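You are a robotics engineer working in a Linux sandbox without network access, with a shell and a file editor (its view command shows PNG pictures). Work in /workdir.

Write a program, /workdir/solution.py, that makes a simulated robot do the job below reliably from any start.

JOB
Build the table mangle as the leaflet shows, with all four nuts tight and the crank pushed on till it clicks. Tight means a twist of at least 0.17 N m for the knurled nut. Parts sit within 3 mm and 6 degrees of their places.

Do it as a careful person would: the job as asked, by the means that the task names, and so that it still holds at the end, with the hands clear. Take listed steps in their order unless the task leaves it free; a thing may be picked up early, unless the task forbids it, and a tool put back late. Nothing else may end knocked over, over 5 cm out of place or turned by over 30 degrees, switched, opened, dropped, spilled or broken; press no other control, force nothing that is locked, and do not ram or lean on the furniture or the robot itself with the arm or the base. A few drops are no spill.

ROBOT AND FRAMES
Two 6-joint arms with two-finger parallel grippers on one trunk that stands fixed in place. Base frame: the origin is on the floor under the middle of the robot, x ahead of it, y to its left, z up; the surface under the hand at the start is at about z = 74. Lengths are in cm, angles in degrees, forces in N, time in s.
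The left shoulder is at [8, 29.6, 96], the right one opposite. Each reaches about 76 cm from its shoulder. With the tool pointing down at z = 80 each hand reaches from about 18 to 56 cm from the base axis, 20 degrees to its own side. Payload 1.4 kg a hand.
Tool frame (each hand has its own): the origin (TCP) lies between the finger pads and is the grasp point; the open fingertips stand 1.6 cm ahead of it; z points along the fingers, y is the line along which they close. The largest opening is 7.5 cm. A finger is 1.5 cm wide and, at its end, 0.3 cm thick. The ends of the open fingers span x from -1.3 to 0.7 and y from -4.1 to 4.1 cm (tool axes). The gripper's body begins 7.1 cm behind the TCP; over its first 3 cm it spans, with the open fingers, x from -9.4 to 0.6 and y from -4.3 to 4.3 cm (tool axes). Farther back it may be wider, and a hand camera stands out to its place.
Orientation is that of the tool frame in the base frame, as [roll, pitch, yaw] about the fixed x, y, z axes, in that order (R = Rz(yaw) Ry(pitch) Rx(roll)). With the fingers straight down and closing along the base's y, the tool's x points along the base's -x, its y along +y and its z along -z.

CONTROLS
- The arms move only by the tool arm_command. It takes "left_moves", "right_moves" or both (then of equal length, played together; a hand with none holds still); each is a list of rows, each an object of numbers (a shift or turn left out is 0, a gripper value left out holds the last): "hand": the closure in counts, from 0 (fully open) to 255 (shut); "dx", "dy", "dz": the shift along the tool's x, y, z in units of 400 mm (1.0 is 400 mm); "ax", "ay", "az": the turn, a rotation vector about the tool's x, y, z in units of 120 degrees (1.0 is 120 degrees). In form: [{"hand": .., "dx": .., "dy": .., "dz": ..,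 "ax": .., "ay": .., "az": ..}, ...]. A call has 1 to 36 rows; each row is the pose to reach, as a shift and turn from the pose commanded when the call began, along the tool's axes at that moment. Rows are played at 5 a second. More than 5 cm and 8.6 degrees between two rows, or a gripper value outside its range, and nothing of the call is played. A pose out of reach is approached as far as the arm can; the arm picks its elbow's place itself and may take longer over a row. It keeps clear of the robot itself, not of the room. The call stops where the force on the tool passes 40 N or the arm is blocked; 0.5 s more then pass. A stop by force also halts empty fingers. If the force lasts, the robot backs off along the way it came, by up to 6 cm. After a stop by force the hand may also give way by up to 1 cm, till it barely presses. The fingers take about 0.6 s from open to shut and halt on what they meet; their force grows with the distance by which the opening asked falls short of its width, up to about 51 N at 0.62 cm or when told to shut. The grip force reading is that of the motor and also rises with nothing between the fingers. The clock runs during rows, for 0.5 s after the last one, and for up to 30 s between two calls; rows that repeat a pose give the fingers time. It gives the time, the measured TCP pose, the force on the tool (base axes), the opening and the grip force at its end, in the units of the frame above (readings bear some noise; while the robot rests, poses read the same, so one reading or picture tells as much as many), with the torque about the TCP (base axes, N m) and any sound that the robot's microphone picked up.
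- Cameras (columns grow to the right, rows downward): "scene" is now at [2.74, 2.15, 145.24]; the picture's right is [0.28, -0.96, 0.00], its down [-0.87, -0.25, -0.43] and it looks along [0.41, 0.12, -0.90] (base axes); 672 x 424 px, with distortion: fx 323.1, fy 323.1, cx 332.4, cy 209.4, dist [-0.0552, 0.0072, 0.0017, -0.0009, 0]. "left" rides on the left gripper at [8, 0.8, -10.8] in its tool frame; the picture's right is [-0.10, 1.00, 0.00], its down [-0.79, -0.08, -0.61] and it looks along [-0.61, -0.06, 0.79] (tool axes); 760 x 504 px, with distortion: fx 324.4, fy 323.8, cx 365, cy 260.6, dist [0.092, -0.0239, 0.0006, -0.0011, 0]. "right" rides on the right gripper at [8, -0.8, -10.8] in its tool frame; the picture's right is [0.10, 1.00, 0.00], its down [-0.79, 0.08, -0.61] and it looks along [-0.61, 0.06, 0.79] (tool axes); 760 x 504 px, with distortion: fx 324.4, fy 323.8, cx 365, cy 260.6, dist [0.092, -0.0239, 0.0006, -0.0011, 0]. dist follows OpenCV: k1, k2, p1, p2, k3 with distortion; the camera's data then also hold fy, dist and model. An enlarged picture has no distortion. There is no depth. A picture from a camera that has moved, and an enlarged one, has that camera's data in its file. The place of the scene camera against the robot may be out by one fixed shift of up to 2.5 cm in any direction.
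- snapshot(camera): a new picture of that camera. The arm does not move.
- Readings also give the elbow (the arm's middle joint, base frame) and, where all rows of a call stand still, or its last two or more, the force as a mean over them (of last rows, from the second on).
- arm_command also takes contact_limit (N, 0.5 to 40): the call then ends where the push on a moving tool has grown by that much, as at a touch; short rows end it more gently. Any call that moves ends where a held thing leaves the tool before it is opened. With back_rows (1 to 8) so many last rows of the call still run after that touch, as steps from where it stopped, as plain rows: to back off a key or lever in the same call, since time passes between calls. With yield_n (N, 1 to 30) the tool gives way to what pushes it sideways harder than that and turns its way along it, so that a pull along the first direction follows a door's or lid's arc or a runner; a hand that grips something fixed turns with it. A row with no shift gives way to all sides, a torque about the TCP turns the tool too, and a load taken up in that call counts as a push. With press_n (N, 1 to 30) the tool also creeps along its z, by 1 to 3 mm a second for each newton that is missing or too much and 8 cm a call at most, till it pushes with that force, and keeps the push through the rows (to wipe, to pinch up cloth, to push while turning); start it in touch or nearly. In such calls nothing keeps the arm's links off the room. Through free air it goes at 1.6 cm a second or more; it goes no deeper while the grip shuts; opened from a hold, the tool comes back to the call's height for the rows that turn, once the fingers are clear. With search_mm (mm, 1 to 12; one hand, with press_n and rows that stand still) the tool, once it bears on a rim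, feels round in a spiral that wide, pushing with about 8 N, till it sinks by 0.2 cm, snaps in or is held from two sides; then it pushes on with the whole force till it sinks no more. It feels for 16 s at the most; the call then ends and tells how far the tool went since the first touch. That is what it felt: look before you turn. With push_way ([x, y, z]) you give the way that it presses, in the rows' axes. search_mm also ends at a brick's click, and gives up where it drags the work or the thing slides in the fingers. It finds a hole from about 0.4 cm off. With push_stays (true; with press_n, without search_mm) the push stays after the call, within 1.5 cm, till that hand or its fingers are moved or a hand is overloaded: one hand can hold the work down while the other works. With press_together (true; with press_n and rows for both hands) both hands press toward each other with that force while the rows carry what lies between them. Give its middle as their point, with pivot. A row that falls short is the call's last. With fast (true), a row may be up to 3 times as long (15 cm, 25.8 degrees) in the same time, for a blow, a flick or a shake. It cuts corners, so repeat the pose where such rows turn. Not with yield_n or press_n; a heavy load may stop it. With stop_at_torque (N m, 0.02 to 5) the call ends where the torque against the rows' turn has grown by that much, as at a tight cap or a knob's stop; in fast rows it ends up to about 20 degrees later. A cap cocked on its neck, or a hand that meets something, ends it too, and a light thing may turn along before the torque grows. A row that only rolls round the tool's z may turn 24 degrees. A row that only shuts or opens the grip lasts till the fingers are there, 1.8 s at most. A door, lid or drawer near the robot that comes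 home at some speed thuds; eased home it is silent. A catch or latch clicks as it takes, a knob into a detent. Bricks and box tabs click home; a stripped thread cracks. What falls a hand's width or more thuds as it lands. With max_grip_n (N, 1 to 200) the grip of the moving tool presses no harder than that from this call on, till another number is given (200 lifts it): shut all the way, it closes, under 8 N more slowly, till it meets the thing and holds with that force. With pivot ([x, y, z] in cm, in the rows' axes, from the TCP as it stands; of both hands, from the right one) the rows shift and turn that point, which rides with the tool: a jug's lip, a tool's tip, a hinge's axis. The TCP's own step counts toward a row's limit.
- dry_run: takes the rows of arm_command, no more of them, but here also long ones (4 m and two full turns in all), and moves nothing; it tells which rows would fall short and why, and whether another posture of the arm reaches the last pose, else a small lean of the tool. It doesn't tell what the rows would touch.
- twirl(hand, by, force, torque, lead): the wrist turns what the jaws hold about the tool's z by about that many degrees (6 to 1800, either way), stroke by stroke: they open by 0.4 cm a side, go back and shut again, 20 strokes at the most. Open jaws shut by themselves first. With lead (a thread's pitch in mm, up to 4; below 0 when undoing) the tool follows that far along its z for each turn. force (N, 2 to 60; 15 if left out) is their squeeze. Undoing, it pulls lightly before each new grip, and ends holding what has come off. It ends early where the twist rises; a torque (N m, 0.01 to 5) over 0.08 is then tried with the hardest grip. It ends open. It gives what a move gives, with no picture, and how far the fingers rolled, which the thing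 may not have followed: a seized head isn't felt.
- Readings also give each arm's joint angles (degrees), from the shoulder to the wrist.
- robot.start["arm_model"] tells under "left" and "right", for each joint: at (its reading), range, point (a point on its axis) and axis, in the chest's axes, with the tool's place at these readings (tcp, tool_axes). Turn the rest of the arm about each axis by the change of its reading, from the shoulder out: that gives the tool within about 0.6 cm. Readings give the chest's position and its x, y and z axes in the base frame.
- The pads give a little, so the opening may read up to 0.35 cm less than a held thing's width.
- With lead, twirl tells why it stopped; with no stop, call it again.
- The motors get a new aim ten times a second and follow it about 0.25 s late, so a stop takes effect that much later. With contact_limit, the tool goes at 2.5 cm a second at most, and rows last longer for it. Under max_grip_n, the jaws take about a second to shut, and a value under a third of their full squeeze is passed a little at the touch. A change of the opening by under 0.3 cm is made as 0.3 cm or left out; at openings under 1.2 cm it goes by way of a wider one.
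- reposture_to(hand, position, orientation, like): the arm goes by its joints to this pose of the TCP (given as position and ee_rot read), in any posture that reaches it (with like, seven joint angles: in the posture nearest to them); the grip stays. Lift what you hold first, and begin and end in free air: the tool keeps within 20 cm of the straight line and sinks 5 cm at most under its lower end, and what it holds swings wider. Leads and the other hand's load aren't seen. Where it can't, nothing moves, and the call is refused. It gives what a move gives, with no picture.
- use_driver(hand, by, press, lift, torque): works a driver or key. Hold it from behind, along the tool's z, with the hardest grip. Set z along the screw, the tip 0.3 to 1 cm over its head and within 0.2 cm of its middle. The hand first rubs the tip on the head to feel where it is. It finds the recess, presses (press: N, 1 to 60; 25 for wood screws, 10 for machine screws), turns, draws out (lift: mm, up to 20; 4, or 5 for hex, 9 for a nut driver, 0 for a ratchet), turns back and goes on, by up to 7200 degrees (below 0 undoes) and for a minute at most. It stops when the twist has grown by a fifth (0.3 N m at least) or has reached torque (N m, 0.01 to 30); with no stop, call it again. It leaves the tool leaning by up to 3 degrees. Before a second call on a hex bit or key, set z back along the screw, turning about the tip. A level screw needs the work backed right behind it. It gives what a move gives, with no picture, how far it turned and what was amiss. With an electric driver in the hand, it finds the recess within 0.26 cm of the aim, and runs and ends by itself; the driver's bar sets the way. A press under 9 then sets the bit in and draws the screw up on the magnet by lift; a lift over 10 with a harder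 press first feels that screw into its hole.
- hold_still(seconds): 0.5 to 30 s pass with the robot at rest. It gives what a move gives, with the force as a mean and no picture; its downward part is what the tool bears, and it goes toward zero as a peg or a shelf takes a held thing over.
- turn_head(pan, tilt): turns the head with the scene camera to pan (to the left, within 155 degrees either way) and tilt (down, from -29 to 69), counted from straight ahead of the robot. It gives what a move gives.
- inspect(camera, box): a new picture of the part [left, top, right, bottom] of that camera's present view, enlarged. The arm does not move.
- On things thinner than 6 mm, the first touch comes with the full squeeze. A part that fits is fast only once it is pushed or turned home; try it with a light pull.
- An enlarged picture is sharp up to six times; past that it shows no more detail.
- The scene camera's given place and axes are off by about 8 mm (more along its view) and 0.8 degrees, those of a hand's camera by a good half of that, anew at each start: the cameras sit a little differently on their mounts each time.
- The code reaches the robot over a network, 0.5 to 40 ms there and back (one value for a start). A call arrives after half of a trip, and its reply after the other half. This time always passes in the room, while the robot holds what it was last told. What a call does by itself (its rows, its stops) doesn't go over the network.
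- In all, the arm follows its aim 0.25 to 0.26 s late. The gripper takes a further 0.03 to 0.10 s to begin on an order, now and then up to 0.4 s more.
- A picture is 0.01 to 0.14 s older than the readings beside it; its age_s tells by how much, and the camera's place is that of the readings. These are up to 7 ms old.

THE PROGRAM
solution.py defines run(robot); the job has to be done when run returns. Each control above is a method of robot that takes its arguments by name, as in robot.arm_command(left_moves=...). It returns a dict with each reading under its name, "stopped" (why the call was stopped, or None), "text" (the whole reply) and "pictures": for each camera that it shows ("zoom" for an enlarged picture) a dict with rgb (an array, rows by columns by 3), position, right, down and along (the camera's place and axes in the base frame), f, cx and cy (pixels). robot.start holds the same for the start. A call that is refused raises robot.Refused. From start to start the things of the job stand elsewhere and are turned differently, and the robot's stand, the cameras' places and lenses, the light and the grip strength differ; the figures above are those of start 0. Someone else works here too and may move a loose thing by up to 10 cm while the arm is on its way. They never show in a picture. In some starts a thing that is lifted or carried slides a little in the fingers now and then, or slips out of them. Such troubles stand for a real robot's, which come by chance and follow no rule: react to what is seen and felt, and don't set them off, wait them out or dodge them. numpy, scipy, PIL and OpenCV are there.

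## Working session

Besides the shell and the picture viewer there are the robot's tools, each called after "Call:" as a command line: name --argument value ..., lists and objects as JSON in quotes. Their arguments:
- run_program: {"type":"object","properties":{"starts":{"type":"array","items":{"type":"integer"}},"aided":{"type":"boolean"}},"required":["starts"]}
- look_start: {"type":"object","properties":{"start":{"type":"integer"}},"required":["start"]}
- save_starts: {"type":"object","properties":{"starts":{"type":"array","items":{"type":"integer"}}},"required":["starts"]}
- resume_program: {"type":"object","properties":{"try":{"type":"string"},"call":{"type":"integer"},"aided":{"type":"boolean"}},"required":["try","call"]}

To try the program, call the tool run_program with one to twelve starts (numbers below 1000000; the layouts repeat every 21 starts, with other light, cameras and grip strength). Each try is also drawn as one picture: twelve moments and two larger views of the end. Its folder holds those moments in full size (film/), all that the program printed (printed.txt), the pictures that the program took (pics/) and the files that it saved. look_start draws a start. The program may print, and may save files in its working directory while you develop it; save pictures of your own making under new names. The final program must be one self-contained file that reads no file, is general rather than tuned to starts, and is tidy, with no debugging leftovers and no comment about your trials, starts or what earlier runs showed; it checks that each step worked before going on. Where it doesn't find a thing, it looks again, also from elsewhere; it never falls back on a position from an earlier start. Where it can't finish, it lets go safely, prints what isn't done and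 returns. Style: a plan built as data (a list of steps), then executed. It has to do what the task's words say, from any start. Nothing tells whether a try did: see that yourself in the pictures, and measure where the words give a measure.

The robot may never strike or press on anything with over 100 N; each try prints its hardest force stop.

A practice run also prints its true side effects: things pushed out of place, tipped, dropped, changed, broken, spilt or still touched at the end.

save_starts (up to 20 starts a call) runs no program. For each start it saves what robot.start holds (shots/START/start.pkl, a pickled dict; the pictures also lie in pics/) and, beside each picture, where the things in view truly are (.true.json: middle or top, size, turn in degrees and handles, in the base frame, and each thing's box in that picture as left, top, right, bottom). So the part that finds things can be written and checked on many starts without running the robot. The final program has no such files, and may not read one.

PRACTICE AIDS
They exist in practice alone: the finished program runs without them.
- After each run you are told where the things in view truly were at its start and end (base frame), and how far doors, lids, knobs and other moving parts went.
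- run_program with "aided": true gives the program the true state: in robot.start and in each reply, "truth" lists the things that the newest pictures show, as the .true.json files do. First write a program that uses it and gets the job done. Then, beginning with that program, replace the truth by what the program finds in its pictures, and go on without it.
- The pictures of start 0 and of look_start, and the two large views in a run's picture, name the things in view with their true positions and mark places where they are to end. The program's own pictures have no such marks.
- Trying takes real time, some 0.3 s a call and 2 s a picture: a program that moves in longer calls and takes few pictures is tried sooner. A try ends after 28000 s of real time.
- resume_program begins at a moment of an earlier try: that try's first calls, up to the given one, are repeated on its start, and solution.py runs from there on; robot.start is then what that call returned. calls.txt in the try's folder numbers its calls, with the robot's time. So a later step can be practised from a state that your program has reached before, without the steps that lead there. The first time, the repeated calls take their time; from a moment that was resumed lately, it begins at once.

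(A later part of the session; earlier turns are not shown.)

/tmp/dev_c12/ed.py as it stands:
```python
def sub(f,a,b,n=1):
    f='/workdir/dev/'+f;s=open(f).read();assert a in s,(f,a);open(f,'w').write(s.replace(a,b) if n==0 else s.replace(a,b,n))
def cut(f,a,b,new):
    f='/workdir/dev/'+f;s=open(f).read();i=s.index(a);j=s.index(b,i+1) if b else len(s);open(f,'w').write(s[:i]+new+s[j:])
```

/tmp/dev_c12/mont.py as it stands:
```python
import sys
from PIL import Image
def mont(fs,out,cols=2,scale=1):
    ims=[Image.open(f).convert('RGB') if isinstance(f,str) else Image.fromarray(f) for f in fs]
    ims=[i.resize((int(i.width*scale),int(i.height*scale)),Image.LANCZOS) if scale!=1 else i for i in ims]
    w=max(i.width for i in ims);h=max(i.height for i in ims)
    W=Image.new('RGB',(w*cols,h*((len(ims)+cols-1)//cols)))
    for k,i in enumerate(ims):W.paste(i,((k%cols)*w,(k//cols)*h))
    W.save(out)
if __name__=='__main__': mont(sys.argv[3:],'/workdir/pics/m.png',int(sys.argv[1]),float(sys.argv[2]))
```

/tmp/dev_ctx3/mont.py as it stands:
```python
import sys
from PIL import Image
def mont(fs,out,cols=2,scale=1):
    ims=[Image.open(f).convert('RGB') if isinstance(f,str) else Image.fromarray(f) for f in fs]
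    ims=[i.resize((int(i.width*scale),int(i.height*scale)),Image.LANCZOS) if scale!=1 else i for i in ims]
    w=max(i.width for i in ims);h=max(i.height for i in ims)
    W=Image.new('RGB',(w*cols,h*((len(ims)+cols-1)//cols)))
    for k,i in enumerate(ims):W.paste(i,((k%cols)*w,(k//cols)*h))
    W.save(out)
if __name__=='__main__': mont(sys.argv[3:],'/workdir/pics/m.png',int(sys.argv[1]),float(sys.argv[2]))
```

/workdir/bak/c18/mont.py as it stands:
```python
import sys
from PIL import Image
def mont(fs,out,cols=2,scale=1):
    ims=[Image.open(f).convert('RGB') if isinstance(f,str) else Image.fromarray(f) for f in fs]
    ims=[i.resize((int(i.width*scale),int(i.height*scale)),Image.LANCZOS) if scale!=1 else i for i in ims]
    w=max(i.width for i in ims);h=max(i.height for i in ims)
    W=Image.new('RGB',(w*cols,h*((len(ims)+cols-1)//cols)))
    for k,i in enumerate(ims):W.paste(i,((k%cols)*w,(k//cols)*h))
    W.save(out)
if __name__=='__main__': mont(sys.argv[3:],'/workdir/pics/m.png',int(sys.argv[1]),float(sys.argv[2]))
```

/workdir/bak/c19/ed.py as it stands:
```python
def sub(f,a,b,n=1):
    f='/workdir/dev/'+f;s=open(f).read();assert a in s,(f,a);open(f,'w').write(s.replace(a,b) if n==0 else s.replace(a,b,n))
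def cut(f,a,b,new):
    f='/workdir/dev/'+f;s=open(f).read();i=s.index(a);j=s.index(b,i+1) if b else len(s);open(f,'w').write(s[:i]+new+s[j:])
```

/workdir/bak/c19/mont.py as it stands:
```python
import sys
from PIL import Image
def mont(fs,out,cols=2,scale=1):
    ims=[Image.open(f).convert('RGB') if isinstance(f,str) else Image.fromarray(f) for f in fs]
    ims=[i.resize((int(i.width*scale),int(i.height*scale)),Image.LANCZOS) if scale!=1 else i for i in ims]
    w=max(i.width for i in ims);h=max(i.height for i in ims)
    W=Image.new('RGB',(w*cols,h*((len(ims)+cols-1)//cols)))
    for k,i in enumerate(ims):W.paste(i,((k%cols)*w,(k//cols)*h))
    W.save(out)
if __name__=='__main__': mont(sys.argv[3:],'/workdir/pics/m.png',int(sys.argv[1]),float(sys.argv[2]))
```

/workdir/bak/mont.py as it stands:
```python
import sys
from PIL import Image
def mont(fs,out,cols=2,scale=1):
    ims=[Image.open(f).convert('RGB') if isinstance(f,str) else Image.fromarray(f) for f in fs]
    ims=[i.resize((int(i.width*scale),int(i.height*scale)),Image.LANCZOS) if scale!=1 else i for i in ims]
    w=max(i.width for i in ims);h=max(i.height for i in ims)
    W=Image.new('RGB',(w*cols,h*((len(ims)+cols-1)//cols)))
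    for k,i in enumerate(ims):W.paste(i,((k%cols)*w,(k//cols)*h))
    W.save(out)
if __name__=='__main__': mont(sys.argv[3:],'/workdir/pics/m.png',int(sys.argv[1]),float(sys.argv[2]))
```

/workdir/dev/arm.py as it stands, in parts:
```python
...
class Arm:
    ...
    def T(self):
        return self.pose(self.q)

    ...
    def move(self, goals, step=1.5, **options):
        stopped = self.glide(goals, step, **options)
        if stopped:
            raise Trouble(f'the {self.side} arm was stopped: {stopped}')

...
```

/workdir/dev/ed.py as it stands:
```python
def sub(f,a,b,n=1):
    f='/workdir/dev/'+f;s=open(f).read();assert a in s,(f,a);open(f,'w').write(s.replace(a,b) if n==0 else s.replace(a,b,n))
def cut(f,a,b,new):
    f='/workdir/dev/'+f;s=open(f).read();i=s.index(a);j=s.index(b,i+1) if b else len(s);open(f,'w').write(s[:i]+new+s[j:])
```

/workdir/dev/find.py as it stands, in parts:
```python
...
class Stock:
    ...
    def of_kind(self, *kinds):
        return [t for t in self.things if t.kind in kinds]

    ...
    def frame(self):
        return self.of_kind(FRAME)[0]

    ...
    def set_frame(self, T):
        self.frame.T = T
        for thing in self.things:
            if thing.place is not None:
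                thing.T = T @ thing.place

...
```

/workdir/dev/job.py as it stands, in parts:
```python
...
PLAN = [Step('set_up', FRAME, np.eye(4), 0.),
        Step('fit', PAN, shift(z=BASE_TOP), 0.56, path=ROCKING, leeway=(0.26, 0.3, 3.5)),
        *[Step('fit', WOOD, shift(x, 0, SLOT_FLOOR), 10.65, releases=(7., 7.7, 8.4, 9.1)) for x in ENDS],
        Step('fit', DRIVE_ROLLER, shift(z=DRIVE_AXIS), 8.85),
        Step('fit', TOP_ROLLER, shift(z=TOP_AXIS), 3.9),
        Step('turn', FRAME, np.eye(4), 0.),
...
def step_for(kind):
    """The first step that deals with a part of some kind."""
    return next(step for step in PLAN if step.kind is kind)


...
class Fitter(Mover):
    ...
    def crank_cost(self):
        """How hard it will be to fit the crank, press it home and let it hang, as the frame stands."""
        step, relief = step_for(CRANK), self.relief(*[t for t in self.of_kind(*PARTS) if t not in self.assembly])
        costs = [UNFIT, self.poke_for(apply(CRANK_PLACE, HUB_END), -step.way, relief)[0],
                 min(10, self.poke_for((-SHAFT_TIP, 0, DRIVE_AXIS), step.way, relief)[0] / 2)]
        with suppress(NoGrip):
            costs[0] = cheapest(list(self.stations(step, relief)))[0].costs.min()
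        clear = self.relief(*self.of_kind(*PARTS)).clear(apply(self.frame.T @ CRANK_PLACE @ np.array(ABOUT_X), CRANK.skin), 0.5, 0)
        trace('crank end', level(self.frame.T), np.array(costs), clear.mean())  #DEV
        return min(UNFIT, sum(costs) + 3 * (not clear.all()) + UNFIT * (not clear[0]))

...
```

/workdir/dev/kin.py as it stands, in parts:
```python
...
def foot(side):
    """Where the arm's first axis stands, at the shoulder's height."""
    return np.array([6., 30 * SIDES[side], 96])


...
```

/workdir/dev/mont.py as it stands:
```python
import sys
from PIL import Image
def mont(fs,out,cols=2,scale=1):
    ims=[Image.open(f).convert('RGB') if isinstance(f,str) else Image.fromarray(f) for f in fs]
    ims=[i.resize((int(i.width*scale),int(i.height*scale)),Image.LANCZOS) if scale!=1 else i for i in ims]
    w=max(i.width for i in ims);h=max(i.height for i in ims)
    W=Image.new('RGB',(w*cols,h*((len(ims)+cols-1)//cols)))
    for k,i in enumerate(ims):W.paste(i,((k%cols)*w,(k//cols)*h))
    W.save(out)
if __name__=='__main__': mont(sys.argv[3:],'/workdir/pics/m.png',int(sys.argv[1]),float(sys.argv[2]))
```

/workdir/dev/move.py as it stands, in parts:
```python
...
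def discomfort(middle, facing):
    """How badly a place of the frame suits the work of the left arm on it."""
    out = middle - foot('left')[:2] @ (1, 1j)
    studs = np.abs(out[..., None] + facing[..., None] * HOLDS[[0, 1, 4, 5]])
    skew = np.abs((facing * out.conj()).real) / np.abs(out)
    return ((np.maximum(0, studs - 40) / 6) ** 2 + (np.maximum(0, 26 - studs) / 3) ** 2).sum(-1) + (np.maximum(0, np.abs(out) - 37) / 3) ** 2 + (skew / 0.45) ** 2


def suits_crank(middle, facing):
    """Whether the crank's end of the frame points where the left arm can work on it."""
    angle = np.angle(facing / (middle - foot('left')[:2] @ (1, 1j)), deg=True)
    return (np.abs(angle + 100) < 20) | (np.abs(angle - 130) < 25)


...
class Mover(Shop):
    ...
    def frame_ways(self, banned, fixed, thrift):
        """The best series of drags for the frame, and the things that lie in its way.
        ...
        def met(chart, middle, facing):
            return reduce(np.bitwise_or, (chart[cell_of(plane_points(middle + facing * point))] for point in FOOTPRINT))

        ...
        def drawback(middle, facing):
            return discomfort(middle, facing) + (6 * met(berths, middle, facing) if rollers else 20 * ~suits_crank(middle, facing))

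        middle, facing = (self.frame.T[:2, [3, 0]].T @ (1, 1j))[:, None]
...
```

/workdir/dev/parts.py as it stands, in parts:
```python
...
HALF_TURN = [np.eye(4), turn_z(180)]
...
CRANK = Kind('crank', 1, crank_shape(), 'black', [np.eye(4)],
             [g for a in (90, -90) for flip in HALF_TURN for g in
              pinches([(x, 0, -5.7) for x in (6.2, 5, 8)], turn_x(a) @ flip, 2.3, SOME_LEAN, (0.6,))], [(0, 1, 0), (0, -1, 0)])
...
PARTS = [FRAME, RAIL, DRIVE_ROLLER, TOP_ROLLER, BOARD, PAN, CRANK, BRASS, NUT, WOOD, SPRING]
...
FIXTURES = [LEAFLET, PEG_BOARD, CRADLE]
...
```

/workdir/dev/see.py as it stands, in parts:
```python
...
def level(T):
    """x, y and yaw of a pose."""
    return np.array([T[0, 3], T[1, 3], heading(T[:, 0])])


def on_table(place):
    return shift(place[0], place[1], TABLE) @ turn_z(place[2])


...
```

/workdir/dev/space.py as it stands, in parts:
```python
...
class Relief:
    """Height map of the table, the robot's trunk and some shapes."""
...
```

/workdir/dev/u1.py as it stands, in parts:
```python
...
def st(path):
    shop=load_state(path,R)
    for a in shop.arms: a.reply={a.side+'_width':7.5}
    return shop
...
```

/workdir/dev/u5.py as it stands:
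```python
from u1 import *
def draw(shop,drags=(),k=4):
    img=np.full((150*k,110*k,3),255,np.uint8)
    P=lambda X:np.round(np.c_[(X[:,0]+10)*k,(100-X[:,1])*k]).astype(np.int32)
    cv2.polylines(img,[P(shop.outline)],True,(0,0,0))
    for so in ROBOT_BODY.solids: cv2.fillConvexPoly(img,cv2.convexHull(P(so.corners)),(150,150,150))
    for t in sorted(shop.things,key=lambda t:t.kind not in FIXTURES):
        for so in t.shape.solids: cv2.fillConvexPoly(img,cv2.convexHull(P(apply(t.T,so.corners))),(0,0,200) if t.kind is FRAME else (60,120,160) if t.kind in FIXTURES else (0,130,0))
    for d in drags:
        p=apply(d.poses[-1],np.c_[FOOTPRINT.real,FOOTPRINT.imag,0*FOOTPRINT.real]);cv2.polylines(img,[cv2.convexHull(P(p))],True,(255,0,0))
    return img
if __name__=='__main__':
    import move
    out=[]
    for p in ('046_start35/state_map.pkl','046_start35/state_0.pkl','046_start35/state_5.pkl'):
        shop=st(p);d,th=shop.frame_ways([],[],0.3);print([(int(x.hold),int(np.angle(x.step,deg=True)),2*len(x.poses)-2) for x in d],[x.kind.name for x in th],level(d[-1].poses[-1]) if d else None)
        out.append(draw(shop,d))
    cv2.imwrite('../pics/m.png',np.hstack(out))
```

View /workdir/pics/m.png

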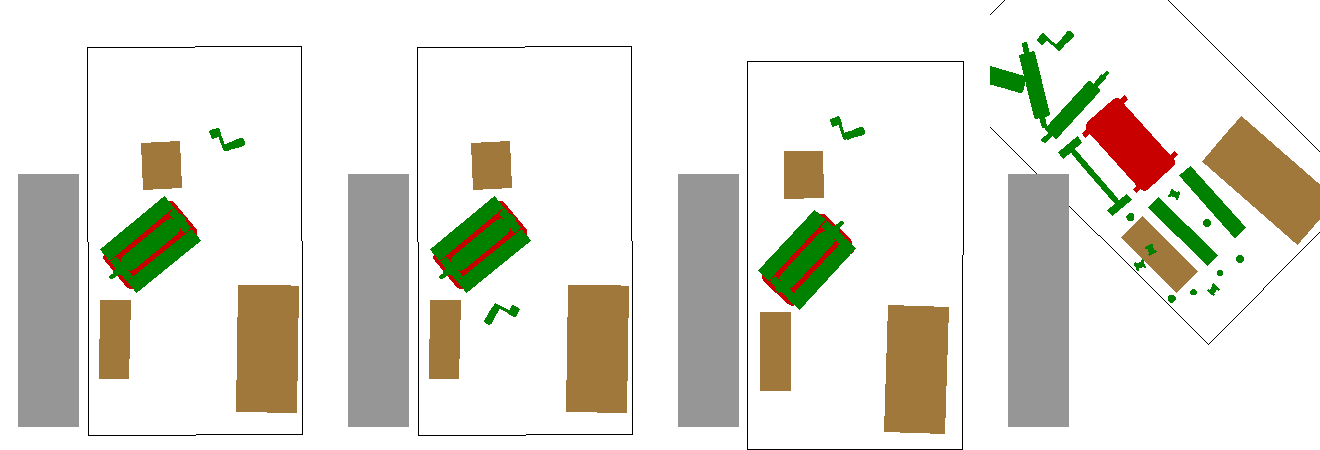

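```bash
cd /workdir; grep -E ' (way|ways|dragged|frame grip|legs|TROUBLE|STEP|REPLY) ' runs/053_start72/log.txt | awk '{c=substr($1,2)+0} c<292 || (c>=491 && c<751)' | sed -E 's/REPLY arm_command \{\} t: [0-9.]+ \| //; s/0\././g' | cut -c1-140; grep -E ' (way|ways|dragged|TROUBLE|STEP) ' runs/053_start84/log.txt | awk '{c=substr($1,2)+0} c<304' | cut -c1-140
```

```text
c112 STEP 0 set_up frame
c112 ways 8.55 3
c112 way [(4, 150, 22), (4, 180, 14), (4, -135, 6)] ['top rail', 'knurled nut', 'brass bearing']
c112 legs knurled nut 1 1.54 right leans .01 -.00 [26.55 5.93 74.80] [3.00 -37.00 74.00]
c131 ways 7.55 3
c131 way [(4, 150, 22), (4, 180, 14), (4, -135, 6)] ['top rail', 'brass bearing']
c131 legs brass bearing 1 1.36 left leans 14.99 15.00 [49.49 6.59 76.09] [4.00 57.00 73.95]
c150 ways 6.55 3
c150 way [(4, 150, 22), (4, 180, 14), (4, -135, 6)] ['top rail']
c150 legs top rail 1 1.34 left leans -.31 -.00 [36.99 19.20 75.98] [38.00 61.00 74.00]
c169 ways 5.05 3
c169 way [(4, 150, 22), (4, 180, 14), (4, -135, 6)] []
c179 frame grip left 33 1.98 [-.04 .00 .08 .05 .13 -.17] [-4.20 1.70 -.90]
c198 dragged [.69 -.45 -1.44]
c198 ways 3.62 2
c198 way [(4, 165, 14), (4, -120, 10)] []
c206 frame grip left 33 1.98 [.01 .00 -.00 -.11 .13 -.16] [-.30 .10 .10]
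c221 dragged [1.40 .78 2.70]
c221 ways 3.32 2
c221 way [(7, -165, 6), (4, -105, 8)] []
c233 frame grip right 14 1.58 [-.00 .04 -.00 -.34 -.15 .03] [-3.20 -3.60 .10]
c244 dragged [1.63 -.73 -2.43]
c244 ways 3.05 1
c244 way [(4, -120, 10)] []
c256 frame grip left 33 1.98 [-.00 .01 .09 .03 -.04 -.24] [-.40 1.80 1.90]
c260 left hand out of reach, approached as far as the arm can: row 15 (row 15: the arm would meet the robot's body; short by .3 cm and .0 de
c267 dragged [3.41 4.39 -5.14]
c267 ways 2.72 1
c267 way [(5, -105, 4)] []
c279 frame grip right 19 1.98 [.09 -.03 .05 -.30 .04 .23] [-1.90 -2.50 .60]
c289 dragged [.76 .16 -1.82]
c289 ways 1.05 0
c289 way [] []
c290 STEP 1 fit drip pan
c290 legs drip pan 1 1.53 left leans 1.00 1.00 [34.86 66.03 75.01] [37.06 15.08 75.40]
c491 STEP 6 turn frame
c491 ways 7.38 3
c491 way [(7, -30, 12), (2, 165, 10), (2, -90, 2)] ['feed board', 'spring']
c491 legs spring 1 3.46 right leans .00 -.00 [32.46 -.77 75.30] [4.00 -37.00 74.00]
c509 ways 6.38 3
c509 way [(7, -30, 12), (2, 165, 10), (2, -90, 2)] ['feed board']
c509 legs feed board 1 1.22 right leans .09 -.00 [41.73 -1.23 74.62] [45.00 -44.00 74.00]
c526 ways 3.38 3
c526 way [(7, -30, 12), (2, 165, 10), (2, -90, 2)] []
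c526 ways 4.05 4
c526 way [(2, -30, 2), (7, -14, 12), (6, -75, 2), (2, 180, 12)] []
c535 frame grip left 42 1.58 [-.01 .01 -.05 .25 .27 .03] [-.80 .60 1.00]
c544 dragged [-.58 .66 4.07]
c544 ways 4.14 4
c544 way [(2, -14, 6), (6, -75, 12), (2, 165, 16), (2, -90, 2)] []
c552 frame grip left 42 1.58 [-.15 .02 -.14 -.26 -.24 -.08] [1.50 -.40 .90]
c554 stops so far: 1 | stopped in row 26 (left hand): the arm was blocked; the commanded pose is now the measured one
c560 dragged [-3.46 -.43 12.16]
c560 ways 4.64 4
c560 way [(2, 29, 6), (7, -45, 10), (6, -75, 4), (2, 180, 12)] []
c568 frame grip left 42 1.58 [-.10 -.01 -.00 .13 -.18 -.23] [.30 2.30 1.60]
c570 stops so far: 2 | stopped in row 10 (left hand): the arm was blocked; the commanded pose is now the measured one
c576 dragged [-4.06 -3.83 5.56]
c576 ways 4.13 4
c576 way [(7, -59, 2), (7, -30, 10), (2, 165, 6), (2, -165, 4)] []
c586 frame grip right 14 1.58 [-.01 .03 -.04 -.20 -.14 -.27] [.80 -.50 1.90]
c596 dragged [.12 .20 -1.29]
c596 ways 3.02 3
c596 way [(7, -30, 12), (2, 165, 8), (2, -165, 2)] []
c596 ways 4.78 5
c596 way [(2, 105, 2), (7, 0, 4), (2, -45, 4), (7, -30, 8), (2, 180, 12)] []
c604 frame grip left 42 1.58 [.01 -.00 -.09 -.22 -.02 -.15] [1.80 .80 2.10]
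c613 dragged [-.37 -.75 -.91]
c613 ways 3.62 3
c613 way [(7, -30, 10), (2, 165, 6), (2, -149, 4)] []
c613 ways 3.88 3
c613 way [(7, -45, 4), (7, 0, 6), (2, -165, 10)] []
c622 frame grip right 31 1.58 [-.10 -.00 -.07 .15 -.11 .04] [-.30 -1.00 2.00]
c632 dragged [-.01 .29 -.72]
c632 ways 3.64 3
c632 way [(7, -14, 6), (2, 180, 8), (2, -135, 2)] []
c632 ways 4.09 3
c632 way [(2, 135, 2), (7, 14, 6), (2, -149, 10)] []
c640 frame grip left 42 1.58 [-.02 -.01 .01 -.20 .13 -.17] [-2.00 .30 2.20]
c649 dragged [.08 -.09 -.51]
c649 ways 4.55 4
c649 way [(2, 14, 6), (7, -30, 8), (2, 119, 2), (2, -165, 12)] []
c657 frame grip left 42 1.58 [-.08 -.02 -.06 -.13 -.03 -.03] [.50 -.70 -.20]
c660 stops so far: 3 | stopped in row 21 (left hand): the arm was blocked; the commanded pose is now the measured one
c666 dragged [-3.06 -1.77 6.72]
c666 ways 3.76 3
c666 way [(7, -30, 8), (2, 150, 4), (2, -149, 6)] []
c666 ways 3.84 3
c666 way [(2, -30, 4), (7, 0, 8), (2, -165, 14)] []
c674 frame grip left 42 1.58 [-.06 .00 .00 .07 -.08 .00] [-.80 .80 .40]
c676 stops so far: 4, the hardest at 40 N | stopped in row 20 (left hand): the force on the tool passed its limit at 40 N (the readings are 
c682 dragged [-1.52 1.02 8.80]
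c682 ways 4.28 4
c682 way [(7, -45, 4), (7, -14, 4), (2, 135, 6), (2, -135, 6)] []
c690 frame grip right 31 1.58 [-.13 .05 .07 .13 -.06 -.03] [.00 .10 .80]
c700 dragged [-.08 .60 -.81]
c700 ways 3.82 3
c700 way [(7, -14, 4), (2, 180, 8), (2, -105, 2)] []
c700 ways 4.15 3
c700 way [(7, 14, 4), (2, 105, 2), (2, -149, 10)] []
c700 ways 4.36 3
c700 way [(7, -30, 4), (2, 45, 2), (2, -165, 10)] []
c700 ways 2.96 3
c700 way [(2, 0, 2), (7, -30, 6), (2, 180, 10)] []
c708 frame grip left 42 1.58 [-.03 -.04 -.06 -.23 -.03 -.02] [.30 -.10 -.40]
c710 stops so far: 5, the hardest at 40 N | stopped in row 22 (left hand): the force on the tool passed its limit at 40 N (the readings are 
c717 dragged [-.84 .03 4.33]
c717 ways 3.35 4
c717 way [(2, -45, 2), (7, -14, 6), (2, 150, 2), (2, 180, 8)] []
c725 frame grip left 42 1.58 [-.22 .02 .08 .22 -.16 -.17] [-.30 -.50 .40]
c727 stops so far: 6, the hardest at 40 N | stopped in row 12 (left hand): the force on the tool passed its limit at 40 N (the readings are 
c733 dragged [-.56 1.19 3.54]
c733 ways 2.97 3
c733 way [(2, -14, 2), (7, -30, 6), (2, 180, 10)] []
c741 frame grip left 42 1.58 [.09 -.05 -.08 .23 -.35 -.20] [-3.80 1.00 3.80]
c743 stops so far: 7, the hardest at 40 N | stopped in row 20 (left hand): the force on the tool passed its limit at 40 N (the readings are 
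c749 dragged [-.73 .18 4.63]
c749 ways 15.91 0
c749 way [] []
c750 STEP 7 fit brass bearing
c750 legs brass bearing 1 3.72 left leans 15.00 15.00 [4.00 57.00 76.09] [47.70 22.99 88.30]
c127 STEP 0 set_up frame
c127 ways 5.24 3
c127 way [(2, 150, 2), (3, -149, 16), (7, 165, 10)] ['top rail']
c146 ways 3.74 3
c146 way [(2, 150, 2), (3, -149, 16), (7, 165, 10)] []
c167 dragged [1.16 -0.40 2.01]
c167 ways 4.17 2
c167 way [(3, -149, 16), (7, 165, 10)] ['knurled nut']
c183 ways 3.17 2
c183 way [(3, -149, 16), (7, 165, 10)] []
c207 dragged [3.80 2.58 -3.05]
c207 ways 2.85 2
c207 way [(1, -120, 4), (5, 165, 10)] []
c225 dragged [0.46 0.75 1.22]
c225 ways 2.47 2
c225 way [(1, -149, 4), (7, 165, 8)] []
c241 dragged [3.35 1.09 -1.20]
c241 ways 2.40 2
c241 way [(5, 150, 8), (1, -135, 4)] []
c263 dragged [0.77 1.59 2.24]
c263 ways 2.01 2
c263 way [(2, -135, 2), (1, -135, 4)] []
c283 dragged [0.98 0.64 0.40]
c283 ways 2.00 2
c283 way [(2, -149, 4), (7, 180, 4)] []
c303 dragged [1.48 0.66 -0.44]
c303 ways -0.01 0
c303 way [] []
```

```bash
cd /workdir; grep -E '^c(53[5-9]|55[2-5]|56[89]|57[01]|65[7-9]|66[01]|67[4-7]|70[89]|71[01]|74[1-4]) (drag|frame grip)' runs/053_start72/log.txt | sed -E 's/\.[0-9]0([] ])/\1/g' | cut -c1-150; cd dev; grep -n "FRAME = " -A14 parts.py; grep -n "CRANK = " -A6 parts.py; grep -n "^ABOUT_X\|^FIXTURES\|^PARTS\|^CRADLE" parts.py
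```

```text
c535 frame grip left 42 1.58 [-0.01 0.01 -0.05 0.25 0.27 0.03] [-0 0 1]
c536 drag 15.11 -7.42 [-14 8 -4] [-0.11 -0.55 0.34] 1.58 [0.37 -0.19 0.26] [0.13 -0.86 -0.27]
c537 drag 15.59 -6.04 [-30 12 8] [0.18 -1.82 0.82] 1 [-1.22 0.64 0.11] [1.72 3.17 1.43]
c538 drag 16.91 -6.55 [-26 10 2] [0.35 -1.09 0.67] 1 [-0.92 0.56 0.21] [1.98 2.68 1.09]
c552 frame grip left 42 1.58 [-0.15 0.02 -0.14 -0.26 -0.24 -0.08] [1 -0 0]
c553 drag 20.94 1.11 [-19 -0 -7] [-0.32 -0.31 0.12] 1.58 [0.58 0.15 0.31] [0.52 -0.97 -0.08]
c554 drag 21.08 1.88 [-4 -1 -0] [0.42 -0.93 0.75] 1 [-1 0.49 0.03] [1.42 4.39 1.55]
c568 frame grip left 42 1.58 [-0 -0.01 -0 0.13 -0.18 -0.23] [0 2 1]
c569 drag 21.05 20.21 [-24 -15 -5] [-0.05 -0.62 0.42] 1.58 [0.64 0 0.14] [1.48 -1 0.49]
c570 drag 20.44 19 [-0 -5 -3] [0.44 -0.37 0.45] 1.63 [-1.67 -0 0.03] [-0.12 1.34 1.24]
c657 frame grip left 42 1.58 [-0.08 -0.02 -0.06 -0.13 -0.03 -0.03] [0 -0 -0]
c658 drag 16.89 12 [-11 -12 -14] [-0.15 -0 0.25] 1.58 [0 0.63 0.24] [0.88 -1 0.74]
c659 drag 16.67 12.62 [-30 -12 8] [0.69 -1.49 0.94] 1.74 [-1.34 0.14 -0.02] [-0.42 3.31 1.51]
c660 drag 18.47 13 [-1 -5 0] [1.04 -0.82 0.69] 1.73 [-2.55 -0.34 -0.06] [-0.44 4.61 1.16]
c674 frame grip left 42 1.58 [-0.06 0 0 0.07 -0.08 0] [-0 0 0]
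c675 drag 15.84 -13.29 [-16 7 -7] [-0.09 -0.49 0.08] 1.58 [0.39 -0.22 0.27] [-0.39 -0.91 -0.41]
c676 drag 16.16 -11 [-3 -1 2] [0 -0.28 0.37] 1.66 [-1.63 0 0.01] [1.57 4.01 2.32]
c708 frame grip left 42 1.58 [-0.03 -0.04 -0.06 -0.23 -0.03 -0.02] [0 -0 -0]
c709 drag 20.79 5.58 [-7 -1 -9] [-0.47 0.83 -0.15] 1.58 [0.54 0.43 0.32] [0.74 -1.37 0.44]
c710 drag 20.68 6.71 [-2 -4 -0] [0.53 -0.51 0] 1.68 [-1.89 0 0.01] [0.27 4.22 2]
c741 frame grip left 42 1.58 [0.09 -0.05 -0.08 0.23 -0.35 -0] [-3 1 3]
c742 drag 21.34 -6.06 [-16 2 -4] [0.51 -0.16 0.24] 1.58 [0 0.02 0.36] [0.13 -1.06 -0.26]
c743 drag 21.44 -4 [-1 -2 3] [0.59 -0.31 0] 1.66 [-1.79 0.53 0.03] [0.67 3.85 2.18]
132:FRAME = Kind('frame', 1, frame_shape(), 'red', HALF_TURN,
133-             [(T @ grip, width, cost) for T in HALF_TURN for s in (1, -1) for grip, width, cost in
134-              pinches([(s * CHEEK, -BOARD_PEG, 7.1)], ACROSS, 1.6, (43, 50, 57), (0.3,)) +
135-              pinches([(s * CHEEK, BOARD_PEG, 7.1)], ACROSS, 1.6, (-30, -45), (0.3,)) +
136-              pinches([(s * CHEEK, -2.6, 12)], ACROSS, 2., (50, 60, 70), (0.2,), 1.) +
137-              pinches([(s * CHEEK, 2.6, 12)], ACROSS, 2., (-30, -45), (0.2,), 1.) +
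138-              pinches([(-CHEEK, s * 2.45, 12.2)], STRAIGHT, 3.1, (62,), (-0.4,), 1.5) +
139-              pinches([(-CHEEK, s * 2.45, 14.)], STRAIGHT, 3.1, (40,), (0.,), 2.) +
140-              pinches([(CHEEK, s * 2.45, 12)], STRAIGHT, 3.1, (-35, -45), (0.,), 1.5)], spare=1.1)
141-PAN = Kind('drip pan', 1, pan_shape(), 'white', HALF_TURN,
142-           [g for lean in SOME_LEAN for g in pinches([(x + lean / 5.7, 0, 1.2) for x in (-0.2, 0.7, 0.05, 0.45, -0.5, 1.)], STRAIGHT, 5.4, [lean])],
143-           spare=1.8)
144-WOOD = Kind('wooden bearing', 2, Shape(bearing_solids(0, WOOD_HEIGHT), spacing=0.07), 'brown', HALF_TURN,
145-            pinches([(0, 0, 1.3), (0, 0, 1.65), (0, 0, 0.9)], ACROSS, 3., ANY_LEAN, (0.65, 1.)) +
146-            pinches([(1.1, 0, 1.1), (-1.1, 0, 1.1)], STRAIGHT, 2.8, ANY_LEAN, (0.65, 1.), 1.), BLOCK_UPS)
168:CRANK = Kind('crank', 1, crank_shape(), 'black', [np.eye(4)],
169-             [g for a in (90, -90) for flip in HALF_TURN for g in
170-              pinches([(x, 0, -5.7) for x in (6.2, 5, 8)], turn_x(a) @ flip, 2.3, SOME_LEAN, (0.6,))], [(0, 1, 0), (0, -1, 0)])
171-SHAFT_END = Shape(rod(0, (0, 0), 0.8, -13.6, -14.47, bevel=(0, 0.12)), spacing=0.05)
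172-ROLLERS = (DRIVE_ROLLER, TOP_ROLLER)
173-LONG = (*ROLLERS, RAIL, BOARD, PAN)
174-PARTS = [FRAME, RAIL, DRIVE_ROLLER, TOP_ROLLER, BOARD, PAN, CRANK, BRASS, NUT, WOOD, SPRING]
126:ABOUT_X, ABOUT_Z = [turn_x(a) for a in range(0, 360, 15)], [turn_z(a) for a in range(0, 360, 15)]
174:PARTS = [FRAME, RAIL, DRIVE_ROLLER, TOP_ROLLER, BOARD, PAN, CRANK, BRASS, NUT, WOOD, SPRING]
177:CRADLE = Kind('cradle', 1, Shape([box(-6.4, 6.4, -7.7, 7.7, 0, 0.9), box(-5.8, 5.8, -7, 7, 0.9, 1.2, drawn=False)]),
181:FIXTURES = [LEAFLET, PEG_BOARD, CRADLE]
```

```bash
cd /workdir/dev; grep -E '^c(55[0-9]|67[0-9]|68[0-2]|74[0-9]) frame [0-9]' ../runs/053_start72/log.txt | grep -o '#[0-9]*' | tr '\n' ' '; rm -f ../pics/m.png; n=$(grep -E '^c(551|560|673|749) frame [0-9]' ../runs/053_start72/log.txt | grep -o '#[0-9]*' | tr -d '#' | sed 's|^|../runs/053_start72/dbg/|; s|$|.jpg|'); python3 mont.py 2 0.8 $n
```

```text
#156 #177 #178 #190 
```

View /workdir/pics/m.png

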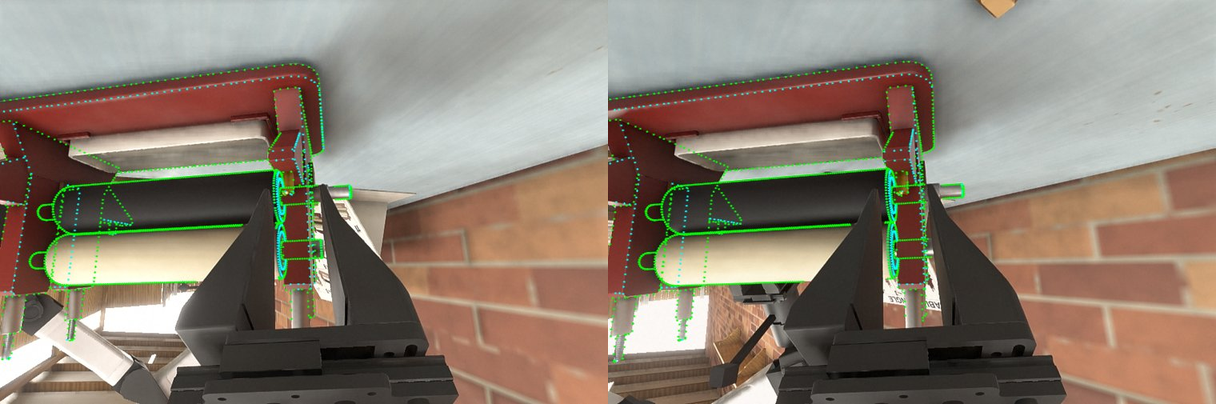

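```bash
cd /workdir/dev && export PYTHONPATH=.:$PYTHONPATH && python3 - <<'E'
from ed import *
sub('job.py','''        """How hard it will be to fit the crank, press it home and let it hang, as the frame stands."""
        step, relief = step_for(CRANK), self.relief(*[t for t in self.of_kind(*PARTS) if t not in self.assembly])
''','''        """How hard it will be to fit the crank, press it home and let it hang, as the frame stands."""
        step = step_for(CRANK)
        relief = Relief([(t.shape, t.T) for t in self.of_kind(*FIXTURES)] +
                        [(s.kind.shape, self.frame.T @ s.place) for s in PLAN[:PLAN.index(step)]])
''')
E
cat > /tmp/t2.py <<'E'
from u5 import *
import job,time,sys
job.trace=lambda *a,**k:None
shop=st('053_start84/state_0.pkl');shop.things=[shop.frame]
for a in shop.arms: a.shunned=[]
angs=list(range(-150,-55,10))+list(range(60,175,10))
print(' '*12+' '.join('%4d'%a for a in angs))
for az,d in eval(sys.argv[1]):
    m=foot('left')[:2]@(1,1j)+d*np.exp(1j*np.radians(az));row=[]
    for a in angs:
        shop.set_frame(on_table([m.real,m.imag,a+az]));row.append(shop.crank_cost())
    print('%4d %3d %3d'%(az,d,m.real),' '.join('%4.0f'%c for c in row),flush=True)
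E
time (python3 /tmp/t2.py '[(-30,33),(-30,38),(-15,33),(-15,38)]' > /tmp/o1 & python3 /tmp/t2.py '[(0,33),(0,38),(35,33),(35,38)]' >/tmp/o2; wait); cat /tmp/o1 /tmp/o2
```

```text
            -150 -140 -130 -120 -110 -100  -90  -80  -70  -60   60   70   80   90  100  110  120  130  140  150  160  170
 -30  33  34   30   30   30   30   30    7    3    2    2    1   30   30   30   12    7    3    2    2    1    2    7   30
 -30  38  38   30   30   30    9    8    4    3    2    1    1   30   30   30   30    5    2    2    1    1    2    3    7
 -15  33  37   30   30    9    7    4    3    2    2    1    1   30   30   30   12    8    4    2    2    2    6    9   30
 -15  38  42   14   13   13    4    4    3    2    2    2    1   30   30   30   30    6    2    2    1    1    2    5    6
            -150 -140 -130 -120 -110 -100  -90  -80  -70  -60   60   70   80   90  100  110  120  130  140  150  160  170
   0  33  39   17   17    5    3    3    2    2    2    2    4   30   30   30   30    8    4    2    2    6    8   30   30
   0  38  44   13   12    5    3    2    2    2    2    3    5   30   30   30   30    5    2    2    3    4   11   14   14
  35  33  33   12    4    3    3    5    8   12   30   30   30   30   30   30   30    9    5    3    4   11   14   30   30
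  35  38  37   11   11    3    3    3    9   30   30   30   30   30   30   30   30    7    3    3    4   11   11   15   30
real	0m47.510s
user	1m22.043s
sys	0m3.949s
```

```bash
cd /workdir/dev && export PYTHONPATH=.:$PYTHONPATH && python3 - <<'E'
from ed import *
sub('move.py','''    """Whether the crank's end of the frame points where the left arm can work on it."""
    angle = np.angle(facing / (middle - foot('left')[:2] @ (1, 1j)), deg=True)
    return (np.abs(angle + 100) < 20) | (np.abs(angle - 130) < 25)
''','''    """Whether the crank's end of the frame points where an arm can work on it, clear of the trunk."""
    angle = np.angle(facing / (middle - foot('left')[:2] @ (1, 1j)), deg=True)
    return (np.abs(angle + 93) < 33) & (np.abs(np.angle(facing, deg=True) + 97) < 25) | (np.abs(angle - 125) < 18)
''')
sub('move.py','''            return discomfort(middle, facing) + (6 * met(berths, middle, facing) if rollers else 20 * ~suits_crank(middle, facing))
''','''            if not rollers:
                return discomfort(middle, facing) + 20 * ~suits_crank(middle, facing)
            return discomfort(middle, facing) + 6 * met(berths, middle, facing) + 5 * ~(suits_crank(middle, facing) | suits_crank(middle, -facing))
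''')
E
cat > /tmp/t2.py <<'E'
from u5 import *
import job,move,time,sys,glob
job.trace=move.trace=lambda *a,**k:None
for p in sorted(glob.glob('../runs/05[23]_*/state_map.pkl'))[int(sys.argv[1])::2]:
    shop=st(p[8:]);t=time.time();l0=level(shop.frame.T)
    d,th=shop.frame_ways([],[],0.3);T=d[-1].poses[-1] if d else shop.frame.T;c=[]
    for U in T@HALF_TURN: shop.set_frame(U);c.append(round(shop.crank_cost(),1))
    print(p[8:20],l0.round(),level(T).round(),[float(x) for x in c],[(int(x.hold),int(np.angle(x.step,deg=True)),2*len(x.poses)-2) for x in d],len(th),round(time.time()-t),flush=True)
if sys.argv[1]=='0':
  for p in sorted(glob.glob('../runs/05[23]_*/state_21.pkl')):
    shop=st(p[8:]);print(p[8:20],level(shop.frame.T).round(),round(shop.crank_cost(),1))
E
time (python3 /tmp/t2.py 0 > /tmp/o1 & python3 /tmp/t2.py 1 >/tmp/o2; wait); cat /tmp/o1 /tmp/o2
```

```text
052_start51/ [65. 17. 82.] [34. 15. 62.] [30.0, 6.0] [(4, 150, 22), (5, 150, 18), (4, -90, 14), (2, 180, 14)] 4 8
052_start58/ [ 48.  20. 108.] [42. 20. 86.] [6.6, 1.5] [(4, 180, 10)] 0 7
052_start63/ [ 54.  19. 178.] [  34.   18. -122.] [7.2, 30.0] [(3, -149, 16), (7, 165, 10), (5, 165, 6)] 3 7
052_start81/ [53. 10. 88.] [39. 13. 62.] [30.0, 2.7] [(5, 180, 12), (0, 165, 8), (5, 165, 8)] 1 7
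053_start64/ [61. 17. 95.] [41. 16. 80.] [6.3, 1.6] [(6, 165, 22), (2, 180, 12)] 3 7
053_start67/ [50. 23. 94.] [42. 21. 65.] [30.0, 2.7] [(4, 180, 14)] 1 7
053_start80/ [ 39.  54. 126.] [ 35.  49. 108.] [30.0, 5.1] [(6, -135, 6), (5, -149, 4)] 1 7
052_start54/ [  35.   20. -106.] 2.7
052_start58/ [ 43.  20. -95.] 1.6
052_start63/ [  39.   18. -140.] 8.2
052_start69/ [  41.   25. -102.] 2.5
053_start102 [  38.   13. -108.] 2.0
053_start64/ [ 41.  17. -99.] 1.7
053_start66/ [ 43.  31. -86.] 1.7
053_start67/ [  42.   21. -115.] 2.9
053_start72/ [39. 14. 47.] 30.0
053_start84/ [  40.   19. -140.] 5.3
052_start54/ [55. 24. -4.] [34. 21. 68.] [30.0, 3.1] [(6, -135, 16), (0, 165, 20)] 1 7
052_start59/ [ 39.  54. 126.] [ 37.  50. 142.] [3.9, 30.0] [(0, -105, 6), (0, -149, 2)] 0 6
052_start69/ [58. 29. 11.] [42. 25. 82.] [30.0, 1.9] [(6, -120, 12), (0, 165, 20), (6, -45, 2)] 1 7
053_start102 [53. 10. 88.] [39. 13. 71.] [30.0, 2.1] [(0, -165, 10), (4, 165, 18)] 1 7
053_start66/ [49. 28. -0.] [ 41.  31. -78.] [1.8, 7.6] [(4, 59, 12), (1, -149, 16), (3, 165, 8)] 1 7
053_start72/ [65. 17. 83.] [34. 15. 62.] [30.0, 2.9] [(4, 150, 22), (5, 150, 18), (4, -90, 14), (2, 180, 14)] 4 7
053_start84/ [ 54.  19. 178.] [  35.   18. -122.] [6.7, 30.0] [(2, -14, 2), (3, -165, 18), (0, -59, 4), (7, 165, 14), (5, -59, 2)] 2 7
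real	0m59.226s
user	1m47.914s
sys	0m2.141s
```

```bash
cd /workdir; W=170 ./L 053_start80 173 410 ' (sided|room|rest|side|rock|stroke|lower|ERR|align) ' | head -70
```

```text
c173 STATE 0 t=366 real=573 cpu=135 MB=490
c173 STEP 1 fit drip pan
c173 legs drip pan 1 .60 left leans -.01 0 [-8.44 74.47 75.00] [36.62 52.07 75.40]
c177 refine drip pan .59 [-.45 .73 .08] .08 #33
c178 ends 66 .60
c178 confirm drip pan .79 1.00
c181 refine drip pan .53 [.01 -.01 .05] .17 #34
c183 gripped drip pan 5.45 51.00 [.10 .02 .03 .07 -.04 0]
c186 REPLY arm_command {} t: 391.8 | heard: thud | stopped in row 19 (left hand): the held thing left the tool; the commanded pose is now the measured one
c186 TROUBLE the left arm was stopped: stopped in row 19 (left hand): the held thing left the tool; the commanded pose is now the measured one
c198 small
c198 missing drip pan #35
c201 small
c201 missing drip pan #36
c204 small
c204 missing drip pan #37
c207 small
c207 missing drip pan #38
c211 small
c211 missing #39
c211 legs drip pan 1 .60 left leans -.02 0 [24.99 21.68 75.00] [36.62 52.07 75.40]
c214 refine drip pan .14 [-1.27 -.39 -.02] .35 #40
c214 refine drip pan .15 [-1.35 -.33 0] .35 #41
c215 ends 66 .34
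c215 confirm drip pan .34 1.00
c218 refine drip pan .03 [-.03 -.03 0] .31 #42
c218 refine drip pan .19 [-.49 -.51 0] .62 #43
c219 TROUBLE the drip pan is no longer where it was
c232 small
c232 missing drip pan #44
c236 small
c236 missing drip pan #45
c239 small
c239 missing #46
c239 legs drip pan 1 12.17 left leans 44.99 45.00 [52.03 -8.87 75.00] [36.62 52.07 75.40]
c243 refine drip pan .12 [.15 -.10 .02] .16 #47
c243 refine drip pan .23 [1.67 2.54 0] .85 #48
c244 ends 66 .23
c244 ends at 9.88 8.00
c244 confirm drip pan .15 .76
c244 TROUBLE the drip pan is no longer where it was
c258 small
c258 missing drip pan #49
c262 small
c262 missing drip pan #50
c269 small
c269 missing #51
c269 nudge drip pan 5.05 right [-4.00 0 0] [-5.62 -2.63 1.42] [.92 .07 -.38] True
c278 refine drip pan .21 [-.47 .75 -.11] .51 #52
c278 refine drip pan .22 [2.66 4.38 -.03] .52 #53
c279 ends 111 .10
c279 ends at -23.35 -8.50
c279 confirm drip pan .48 1.00
c287 nudged [-5.12 -.57 -1.55] [3.80 -.70 1.80]
c288 TROUBLE no grip is to be had on the drip pan
c304 small
c304 missing drip pan #54
c308 small
c308 missing drip pan #55
c313 small
c313 missing #56
c313 TROUBLE the drip pan is out of reach
c331 small
c331 missing drip pan #57
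c335 small
c335 missing #58
c335 TROUBLE the drip pan is out of reach
c348 small
c348 missing drip pan #59
c353 small
```

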